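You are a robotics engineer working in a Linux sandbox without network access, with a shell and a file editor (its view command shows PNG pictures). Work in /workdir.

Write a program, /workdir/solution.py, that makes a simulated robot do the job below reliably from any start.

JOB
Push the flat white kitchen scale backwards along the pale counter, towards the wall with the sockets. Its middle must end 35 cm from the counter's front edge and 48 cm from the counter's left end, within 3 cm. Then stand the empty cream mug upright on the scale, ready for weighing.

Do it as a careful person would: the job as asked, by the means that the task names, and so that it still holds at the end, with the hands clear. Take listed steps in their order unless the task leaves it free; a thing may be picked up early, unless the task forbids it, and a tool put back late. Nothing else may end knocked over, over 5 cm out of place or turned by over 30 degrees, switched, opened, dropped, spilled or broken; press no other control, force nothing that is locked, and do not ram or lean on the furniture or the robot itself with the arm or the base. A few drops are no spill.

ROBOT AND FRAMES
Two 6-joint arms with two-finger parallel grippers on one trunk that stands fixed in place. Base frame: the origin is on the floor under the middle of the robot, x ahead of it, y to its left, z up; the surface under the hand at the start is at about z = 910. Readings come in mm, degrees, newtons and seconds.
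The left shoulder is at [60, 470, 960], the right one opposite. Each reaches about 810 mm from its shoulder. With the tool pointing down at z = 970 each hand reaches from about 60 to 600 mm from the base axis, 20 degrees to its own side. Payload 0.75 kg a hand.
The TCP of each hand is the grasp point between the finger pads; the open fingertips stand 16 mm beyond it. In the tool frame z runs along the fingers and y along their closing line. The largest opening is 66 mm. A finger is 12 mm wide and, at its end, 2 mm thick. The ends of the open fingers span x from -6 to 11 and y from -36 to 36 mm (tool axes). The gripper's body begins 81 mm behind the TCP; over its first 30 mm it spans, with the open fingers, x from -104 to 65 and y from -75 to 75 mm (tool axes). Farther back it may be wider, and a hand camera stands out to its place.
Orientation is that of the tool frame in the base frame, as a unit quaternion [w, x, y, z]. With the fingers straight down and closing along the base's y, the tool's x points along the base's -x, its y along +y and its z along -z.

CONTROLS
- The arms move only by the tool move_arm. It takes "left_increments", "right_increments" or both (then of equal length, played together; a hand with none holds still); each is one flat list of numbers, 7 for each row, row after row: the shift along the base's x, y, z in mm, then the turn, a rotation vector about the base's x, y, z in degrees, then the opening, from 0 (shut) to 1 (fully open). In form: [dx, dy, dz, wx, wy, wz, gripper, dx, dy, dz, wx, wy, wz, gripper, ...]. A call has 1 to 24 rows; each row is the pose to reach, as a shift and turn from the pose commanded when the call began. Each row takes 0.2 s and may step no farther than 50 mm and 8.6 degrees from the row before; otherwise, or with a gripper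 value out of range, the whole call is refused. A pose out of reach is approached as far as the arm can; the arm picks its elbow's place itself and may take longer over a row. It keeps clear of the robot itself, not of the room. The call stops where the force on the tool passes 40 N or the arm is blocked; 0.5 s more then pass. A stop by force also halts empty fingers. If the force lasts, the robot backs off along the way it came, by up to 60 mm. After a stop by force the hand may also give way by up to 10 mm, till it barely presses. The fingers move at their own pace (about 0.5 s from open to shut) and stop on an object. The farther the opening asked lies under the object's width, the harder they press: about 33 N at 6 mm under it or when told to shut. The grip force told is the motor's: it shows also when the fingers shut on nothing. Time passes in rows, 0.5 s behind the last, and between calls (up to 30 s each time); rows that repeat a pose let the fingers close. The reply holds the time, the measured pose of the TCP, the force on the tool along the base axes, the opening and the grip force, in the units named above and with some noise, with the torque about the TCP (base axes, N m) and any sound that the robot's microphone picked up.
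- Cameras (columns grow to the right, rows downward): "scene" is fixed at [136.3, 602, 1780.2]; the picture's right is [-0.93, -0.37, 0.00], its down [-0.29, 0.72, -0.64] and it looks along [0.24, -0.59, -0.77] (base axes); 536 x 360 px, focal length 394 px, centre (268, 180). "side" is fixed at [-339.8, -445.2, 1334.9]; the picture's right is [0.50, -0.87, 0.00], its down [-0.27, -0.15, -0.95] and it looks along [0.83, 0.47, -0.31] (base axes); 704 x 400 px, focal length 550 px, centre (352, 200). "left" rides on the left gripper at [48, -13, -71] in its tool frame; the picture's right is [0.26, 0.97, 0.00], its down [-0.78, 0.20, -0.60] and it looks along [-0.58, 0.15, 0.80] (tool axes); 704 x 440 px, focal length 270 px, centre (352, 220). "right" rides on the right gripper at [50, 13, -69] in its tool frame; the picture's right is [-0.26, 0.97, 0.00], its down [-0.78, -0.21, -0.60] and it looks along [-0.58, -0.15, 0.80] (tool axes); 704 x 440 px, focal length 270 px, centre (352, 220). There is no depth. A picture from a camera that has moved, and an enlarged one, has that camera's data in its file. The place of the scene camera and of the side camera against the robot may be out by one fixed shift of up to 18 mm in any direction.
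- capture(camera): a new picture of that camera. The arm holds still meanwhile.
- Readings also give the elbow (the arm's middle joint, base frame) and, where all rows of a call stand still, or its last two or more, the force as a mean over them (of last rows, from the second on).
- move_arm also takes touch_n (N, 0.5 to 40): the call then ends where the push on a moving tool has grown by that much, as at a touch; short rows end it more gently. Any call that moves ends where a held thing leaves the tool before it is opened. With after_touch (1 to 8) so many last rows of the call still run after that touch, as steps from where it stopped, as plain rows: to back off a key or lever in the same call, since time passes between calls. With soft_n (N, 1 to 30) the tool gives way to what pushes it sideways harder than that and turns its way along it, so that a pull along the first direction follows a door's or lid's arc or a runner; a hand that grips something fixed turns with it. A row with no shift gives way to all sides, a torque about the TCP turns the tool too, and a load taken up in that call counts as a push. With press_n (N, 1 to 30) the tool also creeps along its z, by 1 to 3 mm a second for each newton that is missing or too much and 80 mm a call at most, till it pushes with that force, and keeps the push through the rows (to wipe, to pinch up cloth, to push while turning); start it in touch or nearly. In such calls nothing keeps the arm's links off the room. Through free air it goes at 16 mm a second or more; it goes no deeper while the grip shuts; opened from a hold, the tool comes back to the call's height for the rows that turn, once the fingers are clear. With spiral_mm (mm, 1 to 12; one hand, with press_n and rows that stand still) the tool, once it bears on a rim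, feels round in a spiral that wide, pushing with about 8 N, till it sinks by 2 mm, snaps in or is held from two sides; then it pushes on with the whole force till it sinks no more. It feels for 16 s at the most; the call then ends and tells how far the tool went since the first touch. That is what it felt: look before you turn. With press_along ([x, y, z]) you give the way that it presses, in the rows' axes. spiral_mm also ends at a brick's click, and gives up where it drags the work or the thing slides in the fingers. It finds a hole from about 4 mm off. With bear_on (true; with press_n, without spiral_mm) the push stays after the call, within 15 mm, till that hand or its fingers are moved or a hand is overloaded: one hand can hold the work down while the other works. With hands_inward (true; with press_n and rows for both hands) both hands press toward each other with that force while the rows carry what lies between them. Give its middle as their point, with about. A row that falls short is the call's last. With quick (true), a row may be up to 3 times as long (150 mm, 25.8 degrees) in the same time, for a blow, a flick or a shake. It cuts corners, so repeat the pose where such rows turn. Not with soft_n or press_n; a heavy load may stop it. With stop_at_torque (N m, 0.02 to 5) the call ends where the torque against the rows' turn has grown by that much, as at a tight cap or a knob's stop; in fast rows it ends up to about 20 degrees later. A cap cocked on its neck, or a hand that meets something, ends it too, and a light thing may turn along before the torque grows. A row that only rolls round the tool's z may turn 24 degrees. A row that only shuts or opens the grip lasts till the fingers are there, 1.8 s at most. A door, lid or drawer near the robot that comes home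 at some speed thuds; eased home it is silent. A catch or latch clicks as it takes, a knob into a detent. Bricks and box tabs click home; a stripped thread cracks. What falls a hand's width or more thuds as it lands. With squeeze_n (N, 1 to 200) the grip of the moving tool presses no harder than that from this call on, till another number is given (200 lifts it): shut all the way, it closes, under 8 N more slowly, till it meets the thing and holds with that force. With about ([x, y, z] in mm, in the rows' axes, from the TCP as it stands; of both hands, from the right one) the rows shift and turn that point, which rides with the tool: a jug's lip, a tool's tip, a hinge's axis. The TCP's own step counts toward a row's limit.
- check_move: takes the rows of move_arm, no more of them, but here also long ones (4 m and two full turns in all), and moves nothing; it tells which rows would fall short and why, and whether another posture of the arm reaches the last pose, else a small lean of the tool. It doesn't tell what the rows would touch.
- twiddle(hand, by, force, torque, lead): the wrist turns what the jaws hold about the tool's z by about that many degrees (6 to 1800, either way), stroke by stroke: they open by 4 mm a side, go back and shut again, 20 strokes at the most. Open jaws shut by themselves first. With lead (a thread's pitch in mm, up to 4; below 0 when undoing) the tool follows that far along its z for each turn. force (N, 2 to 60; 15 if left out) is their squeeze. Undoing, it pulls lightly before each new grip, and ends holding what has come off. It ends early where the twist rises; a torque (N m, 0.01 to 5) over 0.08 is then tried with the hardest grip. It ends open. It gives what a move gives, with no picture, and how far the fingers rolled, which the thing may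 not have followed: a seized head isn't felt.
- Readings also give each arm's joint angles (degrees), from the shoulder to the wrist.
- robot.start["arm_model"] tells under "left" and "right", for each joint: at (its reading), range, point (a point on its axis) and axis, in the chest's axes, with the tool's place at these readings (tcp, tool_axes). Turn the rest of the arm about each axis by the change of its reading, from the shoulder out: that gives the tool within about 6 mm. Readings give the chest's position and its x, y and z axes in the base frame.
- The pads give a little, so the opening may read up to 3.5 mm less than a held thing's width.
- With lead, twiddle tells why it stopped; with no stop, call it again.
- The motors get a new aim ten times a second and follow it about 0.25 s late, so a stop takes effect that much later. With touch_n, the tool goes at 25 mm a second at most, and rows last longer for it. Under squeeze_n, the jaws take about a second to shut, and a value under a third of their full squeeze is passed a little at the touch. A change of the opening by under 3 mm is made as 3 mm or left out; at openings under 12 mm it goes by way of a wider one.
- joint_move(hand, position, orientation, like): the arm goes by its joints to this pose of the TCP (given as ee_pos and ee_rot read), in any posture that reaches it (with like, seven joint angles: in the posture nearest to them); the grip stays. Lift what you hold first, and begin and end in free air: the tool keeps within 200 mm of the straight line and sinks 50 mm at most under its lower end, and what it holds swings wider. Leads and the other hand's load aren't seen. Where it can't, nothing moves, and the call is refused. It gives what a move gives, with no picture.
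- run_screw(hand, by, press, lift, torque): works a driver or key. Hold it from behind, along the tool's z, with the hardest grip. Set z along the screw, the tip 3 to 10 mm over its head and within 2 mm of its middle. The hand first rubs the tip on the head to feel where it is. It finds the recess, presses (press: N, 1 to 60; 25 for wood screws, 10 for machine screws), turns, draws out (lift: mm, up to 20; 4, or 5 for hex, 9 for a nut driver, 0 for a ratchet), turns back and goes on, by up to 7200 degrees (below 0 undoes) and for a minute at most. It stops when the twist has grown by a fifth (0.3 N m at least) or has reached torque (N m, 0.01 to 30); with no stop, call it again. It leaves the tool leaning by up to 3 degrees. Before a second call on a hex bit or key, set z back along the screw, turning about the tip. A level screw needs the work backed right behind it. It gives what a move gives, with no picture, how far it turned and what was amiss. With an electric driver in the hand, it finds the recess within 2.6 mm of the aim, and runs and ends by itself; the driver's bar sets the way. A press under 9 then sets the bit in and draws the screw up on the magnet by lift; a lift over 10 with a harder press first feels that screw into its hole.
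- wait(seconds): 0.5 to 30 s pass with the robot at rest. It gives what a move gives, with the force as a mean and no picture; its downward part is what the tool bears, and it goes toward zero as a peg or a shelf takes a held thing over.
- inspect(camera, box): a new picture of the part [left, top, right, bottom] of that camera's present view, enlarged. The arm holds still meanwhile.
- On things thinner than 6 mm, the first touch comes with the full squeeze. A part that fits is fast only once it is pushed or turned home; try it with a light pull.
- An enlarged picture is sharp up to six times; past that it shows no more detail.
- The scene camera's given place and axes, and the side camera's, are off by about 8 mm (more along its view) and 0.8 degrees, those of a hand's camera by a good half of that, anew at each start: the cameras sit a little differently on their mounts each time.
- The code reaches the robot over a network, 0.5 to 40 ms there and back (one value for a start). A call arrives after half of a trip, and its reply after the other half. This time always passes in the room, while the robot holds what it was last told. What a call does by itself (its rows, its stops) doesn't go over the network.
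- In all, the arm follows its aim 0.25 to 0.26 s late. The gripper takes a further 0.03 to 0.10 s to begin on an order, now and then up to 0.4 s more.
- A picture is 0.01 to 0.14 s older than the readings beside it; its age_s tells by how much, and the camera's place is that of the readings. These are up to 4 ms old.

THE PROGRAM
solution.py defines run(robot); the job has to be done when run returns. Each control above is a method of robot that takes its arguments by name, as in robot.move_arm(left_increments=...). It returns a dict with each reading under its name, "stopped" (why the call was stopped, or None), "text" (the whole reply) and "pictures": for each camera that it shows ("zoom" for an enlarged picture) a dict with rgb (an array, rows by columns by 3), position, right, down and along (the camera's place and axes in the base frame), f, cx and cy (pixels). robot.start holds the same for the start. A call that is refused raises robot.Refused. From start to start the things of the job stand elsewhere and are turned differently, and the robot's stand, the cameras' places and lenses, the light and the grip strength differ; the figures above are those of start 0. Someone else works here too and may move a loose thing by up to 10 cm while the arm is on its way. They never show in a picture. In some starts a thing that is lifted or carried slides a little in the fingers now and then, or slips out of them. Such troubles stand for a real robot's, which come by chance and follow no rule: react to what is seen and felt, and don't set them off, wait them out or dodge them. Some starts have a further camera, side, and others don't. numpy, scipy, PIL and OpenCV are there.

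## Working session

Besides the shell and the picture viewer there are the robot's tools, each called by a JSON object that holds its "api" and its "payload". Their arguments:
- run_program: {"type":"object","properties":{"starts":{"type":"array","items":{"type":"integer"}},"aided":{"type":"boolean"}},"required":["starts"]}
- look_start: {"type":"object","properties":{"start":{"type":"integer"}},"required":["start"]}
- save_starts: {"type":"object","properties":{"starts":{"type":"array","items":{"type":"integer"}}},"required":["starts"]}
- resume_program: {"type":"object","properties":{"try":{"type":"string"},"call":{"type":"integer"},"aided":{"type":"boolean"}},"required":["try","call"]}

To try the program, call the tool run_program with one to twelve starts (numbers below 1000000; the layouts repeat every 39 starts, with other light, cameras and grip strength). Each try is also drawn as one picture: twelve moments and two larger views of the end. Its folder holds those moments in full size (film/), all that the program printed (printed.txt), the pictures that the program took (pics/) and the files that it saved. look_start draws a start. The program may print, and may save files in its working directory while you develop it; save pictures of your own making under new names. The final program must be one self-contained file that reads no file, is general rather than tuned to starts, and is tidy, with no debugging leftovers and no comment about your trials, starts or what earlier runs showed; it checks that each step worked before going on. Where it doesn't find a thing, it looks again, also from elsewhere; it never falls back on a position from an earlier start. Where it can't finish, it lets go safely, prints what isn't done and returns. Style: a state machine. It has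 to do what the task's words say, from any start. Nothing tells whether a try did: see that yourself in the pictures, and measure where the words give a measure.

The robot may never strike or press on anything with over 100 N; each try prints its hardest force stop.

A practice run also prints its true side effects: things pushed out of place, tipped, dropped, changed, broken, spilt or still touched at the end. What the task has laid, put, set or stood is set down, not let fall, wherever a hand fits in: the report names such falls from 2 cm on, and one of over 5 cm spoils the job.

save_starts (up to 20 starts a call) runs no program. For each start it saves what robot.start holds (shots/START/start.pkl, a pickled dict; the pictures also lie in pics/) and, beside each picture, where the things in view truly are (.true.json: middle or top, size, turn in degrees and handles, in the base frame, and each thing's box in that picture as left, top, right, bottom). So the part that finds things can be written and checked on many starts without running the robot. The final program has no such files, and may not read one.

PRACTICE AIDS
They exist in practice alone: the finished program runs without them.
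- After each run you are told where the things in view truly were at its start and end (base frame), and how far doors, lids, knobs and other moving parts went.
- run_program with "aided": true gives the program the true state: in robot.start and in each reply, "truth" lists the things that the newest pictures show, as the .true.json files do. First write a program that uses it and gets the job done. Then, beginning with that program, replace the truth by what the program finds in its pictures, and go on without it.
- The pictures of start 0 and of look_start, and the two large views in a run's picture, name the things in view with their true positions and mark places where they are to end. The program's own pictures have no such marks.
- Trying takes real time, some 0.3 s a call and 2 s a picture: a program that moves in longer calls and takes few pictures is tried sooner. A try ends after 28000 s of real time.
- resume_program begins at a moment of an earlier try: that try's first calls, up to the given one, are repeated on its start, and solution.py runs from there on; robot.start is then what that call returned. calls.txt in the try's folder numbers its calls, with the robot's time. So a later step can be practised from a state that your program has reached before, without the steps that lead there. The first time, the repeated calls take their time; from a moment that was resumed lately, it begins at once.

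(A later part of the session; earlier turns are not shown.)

{"api": "run_program", "payload": {"starts": [81,83,87,93,94,96], "aided": true}}

```text
start 81: the program ran to its end; ended at 494 s after 264 calls; force stops 1, the hardest at 40 N; side effects: none; picture: runs/016_start81/film.png
truly, at the start (base frame, mm): kitchen scale middle [398.0, -190.0, 919.0], turned -90.0 degrees; tea counter worktop top [579.0, -400.0, 910.0], turned -90.0 degrees; mug middle [320.0, 24.0, 957.0], turned -24.0 degrees; kitchen scale tare button middle [312.0, -245.0, 929.0], slid to -0.0 (shut 0.0, open 2.0); teaspoon middle [370.0, -450.0, 917.0], turned 90.0 degrees; mug middle [430.0, 233.0, 957.0], turned 90.0 degrees; electric cooking pot heat dial middle [553.0, -460.0, 962.0], turned to 210.0 degrees (shut 210.0, open 0.0); dial middle [380.0, -620.0, 958.0], turned to 0.0 degrees (shut 0.0, open 355.0); kettle lid middle [671.0, 185.0, 1125.0], turned to -0.0 degrees (shut 0.0, open 82.0); kitchen timer middle [380.0, -620.0, 927.0], turned -90.0 degrees; electric cooking pot lid middle [683.0, -460.0, 1125.0], turned -90.0 degrees; kettle switch middle [573.0, 133.0, 948.0], turned to 0.0 degrees (shut 0.0, open 14.0); kettle middle [670.0, 157.0, 1024.0], turned -90.0 degrees; electric cooking pot middle [683.0, -460.0, 1005.0], turned -90.0 degrees; kettle base middle [670.0, 188.0, 921.0], turned -90.0 degrees
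truly, at the end (base frame, mm): kitchen scale middle [624.0, -129.0, 919.0], turned -92.0 degrees; tea counter worktop top [579.0, -400.0, 910.0], turned -90.0 degrees; mug middle [643.0, -127.0, 975.0], turned -5.0 degrees; dial middle [380.0, -620.0, 958.0], turned to 0.0 degrees (shut 0.0, open 355.0); teaspoon middle [370.0, -450.0, 917.0], turned 90.0 degrees; kitchen timer middle [380.0, -620.0, 927.0], turned -90.0 degrees; electric cooking pot heat dial middle [553.0, -460.0, 962.0], turned to 210.0 degrees (shut 210.0, open 0.0); mug middle [430.0, 233.0, 957.0], turned 90.0 degrees; electric cooking pot lid middle [683.0, -460.0, 1125.0], turned -90.0 degrees; electric cooking pot middle [683.0, -460.0, 1005.0], turned -90.0 degrees
truly, parts that move: kitchen scale tare button slides from 0 (shut) to 2 (open) mm: -0 at the start, -0 to -0 on the way, -0 at the end; electric cooking pot heat dial turns from 210 (shut) to 0 (open) degrees: 210 at the start, 210 to 210 on the way, 210 at the end; dial turns from 0 (shut) to 355 (open) degrees: 0 at the start, 0 to 0 on the way, 0 at the end; kettle lid turns from 0 (shut) to 82 (open) degrees: -0 at the start, -0 to -0 on the way, -0 at the end; kettle switch turns from 0 (shut) to 14 (open) degrees: 0 at the start, 0 to 0 on the way, 0 at the end; top tea counter drawer slides from 0 (shut) to 475 (open) mm: 0 at the start, 0 to 0 on the way, 0 at the end; second tea counter drawer slides from 0 (shut) to 475 (open) mm: 0 at the start, 0 to 0 on the way, 0 at the end
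drop at 8
carry: dropped on purpose
search: the scale isn't to be seen
pick_up: the mug doesn't show from close by
Done.

start 83: the program ran to its end; ended at 423 s after 264 calls; force stops 0; side effects: mug tipped; picture: runs/016_start83/film.png
truly, at the start (base frame, mm): kitchen scale middle [370.0, -165.0, 919.0], turned -90.0 degrees; tea counter worktop top [579.0, -400.0, 910.0], turned -90.0 degrees; mug middle [343.0, 63.0, 957.0], turned 7.0 degrees; kitchen scale tare button middle [284.0, -220.0, 929.0], slid to -0.0 (shut 0.0, open 2.0); mug middle [430.0, 185.0, 957.0], turned 90.0 degrees; teaspoon middle [370.0, -450.0, 917.0], turned 90.0 degrees; kettle switch middle [573.0, 133.0, 948.0], turned to 0.0 degrees (shut 0.0, open 14.0); top tea counter drawer middle [516.0, 38.0, 787.0], slid to 0.0 (shut 0.0, open 475.0); kettle lid middle [671.0, 185.0, 1125.0], turned to -0.0 degrees (shut 0.0, open 82.0); electric cooking pot heat dial middle [553.0, -460.0, 962.0], turned to 210.0 degrees (shut 210.0, open 0.0); kettle middle [670.0, 157.0, 1024.0], turned -90.0 degrees; kettle base middle [670.0, 188.0, 921.0], turned -90.0 degrees
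truly, at the end (base frame, mm): kitchen scale middle [623.0, -131.0, 919.0], turned -91.0 degrees; tea counter worktop top [579.0, -400.0, 910.0], turned -90.0 degrees; mug middle [519.0, 47.0, 941.0], turned -3.0 degrees; dial middle [380.0, -620.0, 958.0], turned to 0.0 degrees (shut 0.0, open 355.0); teaspoon middle [370.0, -450.0, 917.0], turned 90.0 degrees; kitchen timer middle [380.0, -620.0, 927.0], turned -90.0 degrees; electric cooking pot heat dial middle [553.0, -460.0, 962.0], turned to 210.0 degrees (shut 210.0, open 0.0); mug middle [430.0, 185.0, 957.0], turned 90.0 degrees; electric cooking pot lid middle [683.0, -460.0, 1125.0], turned -90.0 degrees; electric cooking pot middle [683.0, -460.0, 1005.0], turned -90.0 degrees
truly, parts that move: kitchen scale tare button slides from 0 (shut) to 2 (open) mm: -0 at the start, -0 to -0 on the way, -0 at the end; kettle switch turns from 0 (shut) to 14 (open) degrees: 0 at the start, 0 to 0 on the way, 0 at the end; top tea counter drawer slides from 0 (shut) to 475 (open) mm: 0 at the start, 0 to 0 on the way, 0 at the end; kettle lid turns from 0 (shut) to 82 (open) degrees: -0 at the start, -0 to -0 on the way, -0 at the end; electric cooking pot heat dial turns from 210 (shut) to 0 (open) degrees: 210 at the start, 210 to 210 on the way, 210 at the end; dial turns from 0 (shut) to 355 (open) degrees: 0 at the start, 0 to 0 on the way, 0 at the end; left tea counter cupboard door turns from 0 (shut) to 94 (open) degrees: 0 at the start, 0 to 0 on the way, 0 at the end; second tea counter drawer slides from 0 (shut) to 475 (open) mm: 0 at the start, 0 to 0 on the way, 0 at the end
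push: the scale isn't before the fingers
drop at 15
carry: dropped on purpose
find_mug: the cream mug isn't to be seen standing
find_mug: the cream mug isn't to be seen standing
find_mug: the cream mug isn't to be seen standing
find_mug: the cream mug isn't to be seen standing
find_mug: the cream mug isn't to be seen standing
find_mug: the cream mug isn't to be seen standing
find_mug: the cream mug isn't to be seen standing
find_mug: the cream mug isn't to be seen standing
find_mug: the cream mug isn't to be seen standing
find_mug: the cream mug isn't to be seen standing
find_mug: the cream mug isn't to be seen standing
Not done: the mug isn't on the scale

start 87: the program ran to its end; ended at 446 s after 282 calls; force stops 0; side effects: mug tipped; picture: runs/016_start87/film.png
truly, at the start (base frame, mm): kitchen scale middle [408.0, -232.0, 919.0], turned -90.0 degrees; tea counter worktop top [579.0, -450.0, 910.0], turned -90.0 degrees; mug middle [431.0, 40.0, 957.0], turned 31.0 degrees; kitchen scale tare button middle [322.0, -287.0, 929.0], slid to -0.0 (shut 0.0, open 2.0); mug middle [369.0, 218.0, 957.0], turned 90.0 degrees; teaspoon middle [370.0, -500.0, 917.0], turned 90.0 degrees; kettle switch middle [573.0, 83.0, 948.0], turned to 0.0 degrees (shut 0.0, open 14.0); electric cooking pot heat dial middle [553.0, -510.0, 962.0], turned to 210.0 degrees (shut 210.0, open 0.0); kettle lid middle [671.0, 135.0, 1125.0], turned to -0.0 degrees (shut 0.0, open 82.0); top tea counter drawer middle [516.0, -12.0, 787.0], slid to 0.0 (shut 0.0, open 475.0); kettle middle [670.0, 107.0, 1024.0], turned -90.0 degrees; kettle base middle [670.0, 138.0, 921.0], turned -90.0 degrees; electric cooking pot lid middle [683.0, -510.0, 1125.0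], turned -90.0 degrees; dial middle [380.0, -670.0, 958.0], turned to 0.0 degrees (shut 0.0, open 355.0)
truly, at the end (base frame, mm): kitchen scale middle [626.0, -189.0, 919.0], turned -92.0 degrees; tea counter worktop top [579.0, -450.0, 910.0], turned -90.0 degrees; mug middle [543.0, -3.0, 941.0], turned 16.0 degrees; teaspoon middle [370.0, -500.0, 917.0], turned 90.0 degrees; dial middle [380.0, -670.0, 958.0], turned to 0.0 degrees (shut 0.0, open 355.0); kitchen timer middle [380.0, -670.0, 927.0], turned -90.0 degrees; electric cooking pot heat dial middle [553.0, -510.0, 962.0], turned to 210.0 degrees (shut 210.0, open 0.0); mug middle [369.0, 218.0, 957.0], turned 90.0 degrees; electric cooking pot lid middle [683.0, -510.0, 1125.0], turned -90.0 degrees; kitchen scale tare button middle [538.0, -241.0, 929.0], slid to -0.0 (shut 0.0, open 2.0); electric cooking pot middle [683.0, -510.0, 1005.0], turned -90.0 degrees
truly, parts that move: kitchen scale tare button slides from 0 (shut) to 2 (open) mm: -0 at the start, -0 to -0 on the way, -0 at the end; kettle switch turns from 0 (shut) to 14 (open) degrees: 0 at the start, 0 to 0 on the way, 0 at the end; electric cooking pot heat dial turns from 210 (shut) to 0 (open) degrees: 210 at the start, 210 to 210 on the way, 210 at the end; kettle lid turns from 0 (shut) to 82 (open) degrees: -0 at the start, -0 to -0 on the way, -0 at the end; top tea counter drawer slides from 0 (shut) to 475 (open) mm: 0 at the start, 0 to 0 on the way, 0 at the end; dial turns from 0 (shut) to 355 (open) degrees: 0 at the start, 0 to 0 on the way, 0 at the end; second tea counter drawer slides from 0 (shut) to 475 (open) mm: 0 at the start, 0 to 0 on the way, 0 at the end
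drop at 22
carry: dropped on purpose
find_mug: the cream mug isn't to be seen standing
find_mug: the cream mug isn't to be seen standing
find_mug: the cream mug isn't to be seen standing
find_mug: the cream mug isn't to be seen standing
find_mug: the cream mug isn't to be seen standing
find_mug: the cream mug isn't to be seen standing
find_mug: the cream mug isn't to be seen standing
find_mug: the cream mug isn't to be seen standing
find_mug: the cream mug isn't to be seen standing
find_mug: the cream mug isn't to be seen standing
find_mug: the cream mug isn't to be seen standing
find_mug: the cream mug isn't to be seen standing
Not done: the mug isn't on the scale

start 93: the program ran to its end; ended at 198 s after 135 calls; force stops 3, the hardest at 40 N; side effects: none; picture: runs/016_start93/film.png
truly, at the start (base frame, mm): kitchen scale middle [422.0, -290.0, 919.0], turned -90.0 degrees; tea counter worktop top [579.0, -450.0, 910.0], turned -90.0 degrees; mug middle [389.0, 15.0, 957.0], turned -32.0 degrees; kitchen scale tare button middle [336.0, -345.0, 929.0], slid to -0.0 (shut 0.0, open 2.0); teaspoon middle [370.0, -500.0, 917.0], turned 90.0 degrees; mug middle [394.0, 218.0, 957.0], turned 90.0 degrees; electric cooking pot heat dial middle [553.0, -510.0, 962.0], turned to 210.0 degrees (shut 210.0, open 0.0); electric cooking pot lid middle [683.0, -510.0, 1125.0], turned -90.0 degrees; dial middle [380.0, -670.0, 958.0], turned to 0.0 degrees (shut 0.0, open 355.0)
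truly, at the end (base frame, mm): kitchen scale middle [627.0, -183.0, 919.0], turned -96.0 degrees; tea counter worktop top [579.0, -450.0, 910.0], turned -90.0 degrees; mug middle [635.0, -208.0, 975.0], turned -55.0 degrees; teaspoon middle [370.0, -500.0, 917.0], turned 90.0 degrees; dial middle [380.0, -670.0, 958.0], turned to 0.0 degrees (shut 0.0, open 355.0); kitchen timer middle [380.0, -670.0, 927.0], turned -90.0 degrees; electric cooking pot heat dial middle [553.0, -510.0, 962.0], turned to 210.0 degrees (shut 210.0, open 0.0); mug middle [394.0, 218.0, 957.0], turned 90.0 degrees; electric cooking pot lid middle [683.0, -510.0, 1125.0], turned -90.0 degrees; kitchen scale tare button middle [536.0, -229.0, 929.0], slid to -0.0 (shut 0.0, open 2.0); electric cooking pot middle [683.0, -510.0, 1005.0], turned -90.0 degrees
truly, parts that move: kitchen scale tare button slides from 0 (shut) to 2 (open) mm: -0 at the start, -0 to -0 on the way, -0 at the end; electric cooking pot heat dial turns from 210 (shut) to 0 (open) degrees: 210 at the start, 210 to 210 on the way, 210 at the end; dial turns from 0 (shut) to 355 (open) degrees: 0 at the start, 0 to 0 on the way, 0 at the end; kettle switch turns from 0 (shut) to 14 (open) degrees: 0 at the start, 0 to 0 on the way, 0 at the end; top tea counter drawer slides from 0 (shut) to 475 (open) mm: 0 at the start, 0 to 0 on the way, 0 at the end; kettle lid turns from 0 (shut) to 82 (open) degrees: -0 at the start, -0 to -0 on the way, -0 at the end; left tea counter cupboard door turns from 0 (shut) to 94 (open) degrees: 0 at the start, 0 to 0 on the way, 0 at the end
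drop at 27
carry: dropped on purpose
Done.

start 94: the program ran to its end; ended at 451 s after 266 calls; force stops 0; side effects: mug tipped; picture: runs/016_start94/film.png
truly, at the start (base frame, mm): kitchen scale middle [419.0, -239.0, 919.0], turned -90.0 degrees; tea counter worktop top [579.0, -450.0, 910.0], turned -90.0 degrees; mug middle [391.0, -60.0, 957.0], turned 148.0 degrees; kitchen scale tare button middle [333.0, -294.0, 929.0], slid to -0.0 (shut 0.0, open 2.0); teaspoon middle [370.0, -500.0, 917.0], turned 90.0 degrees; electric cooking pot heat dial middle [553.0, -510.0, 962.0], turned to 210.0 degrees (shut 210.0, open 0.0); electric cooking pot lid middle [683.0, -510.0, 1125.0], turned -90.0 degrees; dial middle [380.0, -670.0, 958.0], turned to 0.0 degrees (shut 0.0, open 355.0); electric cooking pot middle [683.0, -510.0, 1005.0], turned -90.0 degrees; mug middle [430.0, 92.0, 957.0], turned 90.0 degrees; kitchen timer middle [380.0, -670.0, 927.0], turned -90.0 degrees; kettle lid middle [671.0, 135.0, 1125.0], turned to -0.0 degrees (shut 0.0, open 82.0)
truly, at the end (base frame, mm): kitchen scale middle [625.0, -186.0, 919.0], turned -95.0 degrees; tea counter worktop top [579.0, -450.0, 910.0], turned -90.0 degrees; mug middle [434.0, -111.0, 941.0], turned 92.0 degrees; teaspoon middle [370.0, -500.0, 917.0], turned 90.0 degrees; dial middle [380.0, -670.0, 958.0], turned to 0.0 degrees (shut 0.0, open 355.0); kitchen timer middle [380.0, -670.0, 927.0], turned -90.0 degrees; electric cooking pot heat dial middle [553.0, -510.0, 962.0], turned to 210.0 degrees (shut 210.0, open 0.0); electric cooking pot lid middle [683.0, -510.0, 1125.0], turned -90.0 degrees; kitchen scale tare button middle [535.0, -233.0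, 929.0], slid to -0.0 (shut 0.0, open 2.0); electric cooking pot middle [683.0, -510.0, 1005.0], turned -90.0 degrees
truly, parts that move: kitchen scale tare button slides from 0 (shut) to 2 (open) mm: -0 at the start, -0 to -0 on the way, -0 at the end; electric cooking pot heat dial turns from 210 (shut) to 0 (open) degrees: 210 at the start, 210 to 210 on the way, 210 at the end; dial turns from 0 (shut) to 355 (open) degrees: 0 at the start, 0 to 0 on the way, 0 at the end; kettle lid turns from 0 (shut) to 82 (open) degrees: -0 at the start, -0 to -0 on the way, -0 at the end; kettle switch turns from 0 (shut) to 14 (open) degrees: 0 at the start, 0 to 0 on the way, 0 at the end; top tea counter drawer slides from 0 (shut) to 475 (open) mm: 0 at the start, 0 to 0 on the way, 0 at the end; second tea counter drawer slides from 0 (shut) to 475 (open) mm: 0 at the start, 0 to 0 on the way, 0 at the end
feel_height: the scale isn't before the fingers
drop at 8
carry: dropped on purpose
pick_up: the mug doesn't show from close by
find_mug: the cream mug isn't to be seen standing
find_mug: the cream mug isn't to be seen standing
find_mug: the cream mug isn't to be seen standing
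find_mug: the cream mug isn't to be seen standing
find_mug: the cream mug isn't to be seen standing
find_mug: the cream mug isn't to be seen standing
find_mug: the cream mug isn't to be seen standing
find_mug: the cream mug isn't to be seen standing
pick_up: the mug doesn't show from close by
pick_up: the mug doesn't show from close by
Not done: the mug isn't on the scale

start 96: the program ran to its end; ended at 940 s after 444 calls; force stops 0; side effects: none; picture: runs/016_start96/film.png
truly, at the start (base frame, mm): kitchen scale middle [370.0, -198.0, 919.0], turned -90.0 degrees; tea counter worktop top [579.0, -400.0, 910.0], turned -90.0 degrees; mug middle [316.0, 41.0, 957.0], turned 69.0 degrees; kitchen scale tare button middle [284.0, -253.0, 929.0], slid to -0.0 (shut 0.0, open 2.0); teaspoon middle [370.0, -450.0, 917.0], turned 90.0 degrees; mug middle [430.0, 156.0, 957.0], turned 90.0 degrees; electric cooking pot heat dial middle [553.0, -460.0, 962.0], turned to 210.0 degrees (shut 210.0, open 0.0)
truly, at the end (base frame, mm): kitchen scale middle [623.0, -130.0, 919.0], turned -95.0 degrees; tea counter worktop top [579.0, -400.0, 910.0], turned -90.0 degrees; mug middle [485.0, -62.0, 966.0], turned 84.0 degrees; dial middle [380.0, -620.0, 958.0], turned to 0.0 degrees (shut 0.0, open 355.0); teaspoon middle [370.0, -450.0, 917.0], turned 90.0 degrees; kitchen timer middle [380.0, -620.0, 927.0], turned -90.0 degrees; electric cooking pot heat dial middle [553.0, -460.0, 962.0], turned to 210.0 degrees (shut 210.0, open 0.0); mug middle [430.0, 156.0, 957.0], turned 90.0 degrees; electric cooking pot lid middle [683.0, -460.0, 1125.0], turned -90.0 degrees; electric cooking pot middle [683.0, -460.0, 1005.0], turned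 -90.0 degrees
truly, parts that move: kitchen scale tare button slides from 0 (shut) to 2 (open) mm: -0 at the start, -0 to -0 on the way, -0 at the end; electric cooking pot heat dial turns from 210 (shut) to 0 (open) degrees: 210 at the start, 210 to 210 on the way, 210 at the end; dial turns from 0 (shut) to 355 (open) degrees: 0 at the start, 0 to 0 on the way, 0 at the end; kettle switch turns from 0 (shut) to 14 (open) degrees: 0 at the start, 0 to 0 on the way, 0 at the end; top tea counter drawer slides from 0 (shut) to 475 (open) mm: 0 at the start, 0 to 0 on the way, 0 at the end; kettle lid turns from 0 (shut) to 82 (open) degrees: -0 at the start, -0 to -0 on the way, -0 at the end; second tea counter drawer slides from 0 (shut) to 475 (open) mm: 0 at the start, 0 to 0 on the way, 0 at the end; left wall cupboard door turns from 0 (shut) to 108 (open) degrees: 0 at the start, 0 to 0 on the way, 0 at the end
drop at 26
carry: dropped on purpose
pick_up: the mug doesn't show from close by
pick_up: the mug doesn't show from close by
pick_up: the mug doesn't show from close by
pick_up: the mug doesn't show from close by
search: there is no place to look from
search: there is no place to look from
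search: there is no place to look from
survey: there is no place to look from
survey: there is no place to look from
survey: there is no place to look from
survey: there is no place to look from
survey: there is no place to look from
Not done: the mug isn't on the scale
```

```bash
cd /workdir; for s in 81 83 87 93 94 96; do f=runs/016_start$s/trace.txt; n=$(grep -n "on purpose" $f | head -1 | cut -d: -f1); echo "== $s"; tail -n +$((n-3)) $f | grep -E "^#|!!|STOP" | grep -vE "RECOVER|FIND_MUG" | head -12 | sed -E 's/\|TS.* TM/TM/; s/ +/ /g; s/array//g' | cut -c1-150; done
```

```text
== 81
 !! Setback('dropped on purpose')
#104 155s SURVEY TM[523. -56.3] z928.0 t0 d[ -7.1 -15.5]-22
#116 188s SEARCH TM[523. -56.3] z928.0 t0 d[ -7.1 -15.5]-22
 !! Setback("the scale isn't to be seen")
#136 223s SURVEY TM[523. -56.3] z928.0 t0 d[ -7.1 -15.5]-22
#147 254s SEARCH TM[523. -56.3] z928.0 t0 d[13.1 -0.1]None
#156 270s SURVEY TM[523. -56.3] z928.0 t0 d[13.1 -0.1]None
#169 303s SEARCH TM[523. -56.3] z928.0 t0 d[13.1 -0.1]None
#176 314s SURVEY TM[523. -56.3] z928.0 t0 d[13.1 -0.1]None
#185 336s SEARCH TM[523. -56.3] z928.0 t0 d[13.1 -0.1]None
#192 348s SURVEY TM[523. -56.3] z928.0 t0 d[13.1 -0.1]None
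#204 374s CHOOSE miss[-46.7 -12. ] others[([442. , 221.9])] lit435 TM[523. -56.3] z928.0 t0 d[28.5 0.4]-1
== 83
 !! Setback('dropped on purpose')
#107 155s SURVEY TM[500. 48.] z879.0 t89 d[ 5.3 -110.6]12
 !! Setback("the cream mug isn't to be seen standing")
#123 184s SURVEY TM[500. 48.] z879.0 t89 d[ 5.3 -110.6]12
 !! Setback("the cream mug isn't to be seen standing")
#137 207s SURVEY TM[500. 48.] z879.0 t89 d[ 5.3 -110.6]12
 !! Setback("the cream mug isn't to be seen standing")
#151 230s SURVEY TM[500. 48.] z879.0 t89 d[ 5.3 -110.6]12
 !! Setback("the cream mug isn't to be seen standing")
#165 253s SURVEY TM[500. 48.] z879.0 t89 d[ 5.3 -110.6]12
 !! Setback("the cream mug isn't to be seen standing")
#179 277s SURVEY TM[500. 48.] z879.0 t89 d[ 5.3 -110.6]12
== 87
#91 124s CARRY TM[417.1 28.4] z910.0 t1 d[-4.4 4.1]3
 !! Setback('dropped on purpose')
#97 134s SURVEY TM[524.7 -8.2] z879.0 t89 d[ -4.4 -77.9]14
 !! Setback("the cream mug isn't to be seen standing")
#114 171s SURVEY TM[524.7 -8.2] z879.0 t89 d[ -4.4 -77.9]14
 !! Setback("the cream mug isn't to be seen standing")
#129 194s SURVEY TM[524.7 -8.2] z879.0 t89 d[ -4.4 -77.9]14
 !! Setback("the cream mug isn't to be seen standing")
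#144 218s SURVEY TM[524.7 -8.2] z879.0 t89 d[ -4.4 -77.9]14
 !! Setback("the cream mug isn't to be seen standing")
#159 243s SURVEY TM[524.7 -8.2] z879.0 t89 d[ -4.4 -77.9]14
 !! Setback("the cream mug isn't to be seen standing")
== 93
 !! Setback('dropped on purpose')
#102 140s SURVEY TM[487.4 -60.2] z910.0 t0 d[ 9.9 -27.8]26
#105 149s CHOOSE miss[-2.1 2.8] others[([385. , 188.2])] lit45 TM[487.4 -60.2] z910.0 t0 d[ -6.4 -11. ]26
#105 149s PICK_UP right s1 t30 h48 turn0 to[ 622. -197.9]1023.0 TM[487.4 -60.2] z910.0 t0 d[ -6.4 -11. ]26
#112 164s CARRY TM[486.4 -59.2] z910.0 t1 d[-0.3 -1. ]26
#123 173s SET_DOWN TM[ 622.4 -193.2] z947.0 t2 d[-6.9 1.2]26
#130 182s SURVEY TM[ 624.1 -192.4] z928.0 t0 d[-2.1 -5.4]25
#134 192s CHOOSE miss[-0.1 1.3] others[([385. , 188.2])] lit209 TM[ 624.1 -192.4] z928.0 t0 d[ 0.5 -13.4]25
#135 198s END TM[ 624.1 -192.4] z928.0 t0 d[ 0.5 -13.4]25
== 94
 !! Setback('dropped on purpose')
#105 154s SURVEY TM[ 434.7 -130. ] z879.0 t89 d[80.6 -1. ]52
#117 178s CHOOSE miss[2.7 6.2] others[([425.5, 69.5])] lit390 TM[ 434.7 -130. ] z879.0 t89 d[-9.2 89.2]-84
#117 178s PICK_UP right s1 t33 h72 turn-24 to[ 630. -190.7]1023.0 TM[ 434.7 -130. ] z879.0 t89 d[-9.2 89.2]-84
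 !! Setback("the mug doesn't show from close by")
#124 190s SURVEY TM[ 434.7 -130. ] z879.0 t89 d[-9.2 89.2]-84
 !! Setback("the cream mug isn't to be seen standing")
#139 221s SURVEY TM[ 434.7 -130. ] z879.0 t89 d[-9.2 89.2]-84
 !! Setback("the cream mug isn't to be seen standing")
#153 245s SURVEY TM[ 434.7 -130. ] z879.0 t89 d[-9.2 89.2]-84
 !! Setback("the cream mug isn't to be seen standing")
#167 269s SURVEY TM[ 434.7 -130. ] z879.0 t89 d[-9.2 89.2]-84
== 96
#98 146s CARRY TM[315.1 23.2] z910.0 t2 d[-6.1 -2.2]4
 !! Setback('dropped on purpose')
#104 157s SURVEY TM[483. -80.9] z904.0 t25 d[7.8 2.7]-18
#116 180s CHOOSE miss[12.8 -7.5] others[([439., 153.])] lit401 TM[483. -80.9] z904.0 t25 d[-15.5 17.7]-140
#116 180s PICK_UP right s1 t45 h36 turn12 to[ 620.1 -115.2]1023.0 TM[483. -80.9] z904.0 t25 d[-15.5 17.7]-140
 !! Setback("the mug doesn't show from close by")
#124 201s SURVEY TM[483. -80.9] z904.0 t25 d[-15.5 17.7]-140
#127 210s CHOOSE miss[-50.4 -3. ] others[([434.5, 147. ])] lit108 TM[483. -80.9] z904.0 t25 d[-17. 19.4]-140
#127 210s PICK_UP right s1 t48 h36 turn6 to[ 665.3 -125.3]1023.0 TM[483. -80.9] z904.0 t25 d[-17. 19.4]-140
 !! Setback("the mug doesn't show from close by")
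#135 232s SURVEY TM[483. -80.9] z904.0 t25 d[-17. 19.4]-140
#143 253s SEARCH TM[483. -80.9] z904.0 t25 d[-17. 19.4]-140
```

```bash
cd /workdir && ls dev && cat dev/build.sh && wc -l dev/p*.py && cat dev/p1*.py
```

```text
bak013
base.py
build.sh
data.py
ed.py
exp1.py
exp2.py
exp3.py
exp4.py
hack_drop.py
harness.py
jump.py
lag.py
m1.py
m2.py
m3.py
p1_head.py
p2_view.py
p3_scale.py
p4_corner.py
p5_mug.py
p6_arm.py
p7_plan.py
p8_job.py
show.py
sum.sh
t1.py
t10.py
t11.py
t12.py
t13.py
t14.py
t15.py
t16.py
t17.py
t18.py
t19.py
t2.py
t20.py
t21.py
t22.py
t23.py
t24.py
t25.py
t26.py
t27.py
t28.py
t29.py
t3.py
t30.py
t31.py
t32.py
t33.py
t34.py
t35.py
t36.py
t37.py
t38.py
t39.py
t4.py
t40.py
t41.py
t42.py
t43.py
t44.py
t45.py
t46.py
t47.py
t48.py
t49.py
t5.py
t50.py
t51.py
t52.py
t53.py
t6.py
t7.py
t8.py
t9.py
tile.py
tr.py
trace.py
#!/bin/bash
cd /workdir
if [ "$1" = final ]; then cat dev/p[1-8]_*.py > solution.py; else cat dev/p[1-8]_*.py dev/harness.py dev/trace.py > solution.py; fi
python3 -c "import solution" && python3 -m pyflakes solution.py 2>/dev/null | head
  137 dev/p1_head.py
  138 dev/p2_view.py
  142 dev/p3_scale.py
   90 dev/p4_corner.py
  145 dev/p5_mug.py
  230 dev/p6_arm.py
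  405 dev/p7_plan.py
  425 dev/p8_job.py
 1712 total
"""Pushes the kitchen scale to its place on the counter, then stands the cream mug on it.

Lengths are in mm and angles in radians, in the base frame unless a name says otherwise.
The arms' readings are a little off, so every contact is aimed from a close picture in which
the thing itself shows how the hand really stands.
"""
from contextlib import suppress
from dataclasses import dataclass, replace
from itertools import permutations, product

import cv2
import numpy as np
from scipy.optimize import least_squares
from scipy.spatial.transform import Rotation

rad = np.radians
UP = np.array([0.0, 0.0, 1.0])

COUNTER_Z = 910.0
COUNTER_FRONT = 275.0
LAMP_HEIGHT = 1400.0
FREE_AIR_X, FREE_AIR_Z = 520.0, COUNTER_Z + 145.0

# The front edge is rounded: its middle lies this far behind the outline that shows from above.
EDGE_ROUNDING = 8.0
GOAL_FROM_CORNER = np.array([350.0 + EDGE_ROUNDING, -480.0])
GOAL_TOLERANCE = 30.0

# The scale's own axes: x from the display to the logo, y to the left, origin in its middle.
SCALE_HALF = np.array([110.0, 85.0])
SCALE_CORNER_RADIUS = 20.0
SCALE_Z = COUNTER_Z + 18.0
DISPLAY, DISPLAY_HALF = np.array([-86.0, 0.0]), np.array([12.0, 30.0])
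BUTTON, BUTTON_RADIUS = np.array([-86.0, -55.0]), 8.8
LOGO, LOGO_HALF = np.array([92.0, 0.0]), np.array([3.0, 20.5])

MUG_RADIUS, MUG_WALL, MUG_HEIGHT, HANDLE_REACH = 39.0, 4.0, 95.0, 77.0
MUG_DEPTH = 89.0

# Corners of the open finger on the tool's +y side: back root, back tip, front tip, front root.
FINGER = np.array([[18.0, 63.0, -42.0], [8.4, 33.0, 16.0], [-2.0, 33.0, 16.0], [-23.0, 38.5, -42.0]])
FULL_OPENING = 66.0

# How far a hand's camera may be from its reading: in height, and tilted about x and y.
CAMERA_SLACK = np.array([6.0, rad(3), rad(3)])
# How far the places may differ that two postures give for one thing.
FRAME_SLACK = 16.0


# ---------------------------------------------------------------- geometry

def turn(axis, angle):
    """Rotation matrices about the x (0), y (1) or z (2) axis."""
    angle = np.asarray(angle, float)
    i, j = (axis + 1) % 3, (axis + 2) % 3
    m = np.zeros(angle.shape + (3, 3))
    m[..., axis, axis] = 1.0
    m[..., i, i] = m[..., j, j] = np.cos(angle)
    m[..., j, i], m[..., i, j] = np.sin(angle), -np.sin(angle)
    return m


def rotation(vector):
    return Rotation.from_rotvec(vector).as_matrix()


def rotation_vector(matrix):
    return Rotation.from_matrix(matrix).as_rotvec()


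def wrap(angle):
    return (angle + np.pi) % (2 * np.pi) - np.pi


def norm(v):
    return np.linalg.norm(v, axis=-1)


def unit(v):
    return v / np.maximum(norm(v), 1e-9)[..., None]


def direction(angle):
    return np.stack([np.cos(angle), np.sin(angle)], -1)


RING = direction(np.arange(48) * 2 * np.pi / 48)


def bearing(v):
    return np.arctan2(v[..., 1], v[..., 0])


def at_height(xy, z):
    xy = np.asarray(xy, float)
    return np.stack(np.broadcast_arrays(xy[..., 0], xy[..., 1], z), -1)


def grid(*axes):
    return np.stack(np.meshgrid(*axes, indexing="ij"), -1)


def span(half, step):
    count = int(round(half / step))
    return np.arange(-count, count + 1) * float(step)


@dataclass
class Place:
    """A position and a heading on the counter."""
    xy: np.ndarray
    yaw: float = 0.0

    def outward(self, local):
        return self.xy + np.asarray(local) @ turn(2, self.yaw)[:2, :2].T

    def inward(self, xy):
        return (np.asarray(xy) - self.xy) @ turn(2, self.yaw)[:2, :2]


@dataclass
class Mug(Place):
    """A standing mug: its axis, the bearing of its handle (None if unknown) and its rim's height."""
    rim: float = COUNTER_Z + MUG_HEIGHT

    def distance(self, points):
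        above = points[..., 2] - self.rim
        body = np.hypot(np.maximum(norm(points[..., :2] - self.xy) - MUG_RADIUS, 0), np.maximum(above, 0))
        return np.minimum(body, self.handle_distance(points))

    def handle_distance(self, points):
        if self.yaw is None:
            level = norm(points[..., :2] - self.xy) - HANDLE_REACH
        else:
            local = self.inward(points[..., :2])
            level = np.hypot(local[..., 0] - np.clip(local[..., 0], MUG_RADIUS, HANDLE_REACH - 6), local[..., 1]) - 6
        return np.hypot(np.maximum(level, 0), np.maximum(points[..., 2] - self.rim + 8, 0))
```

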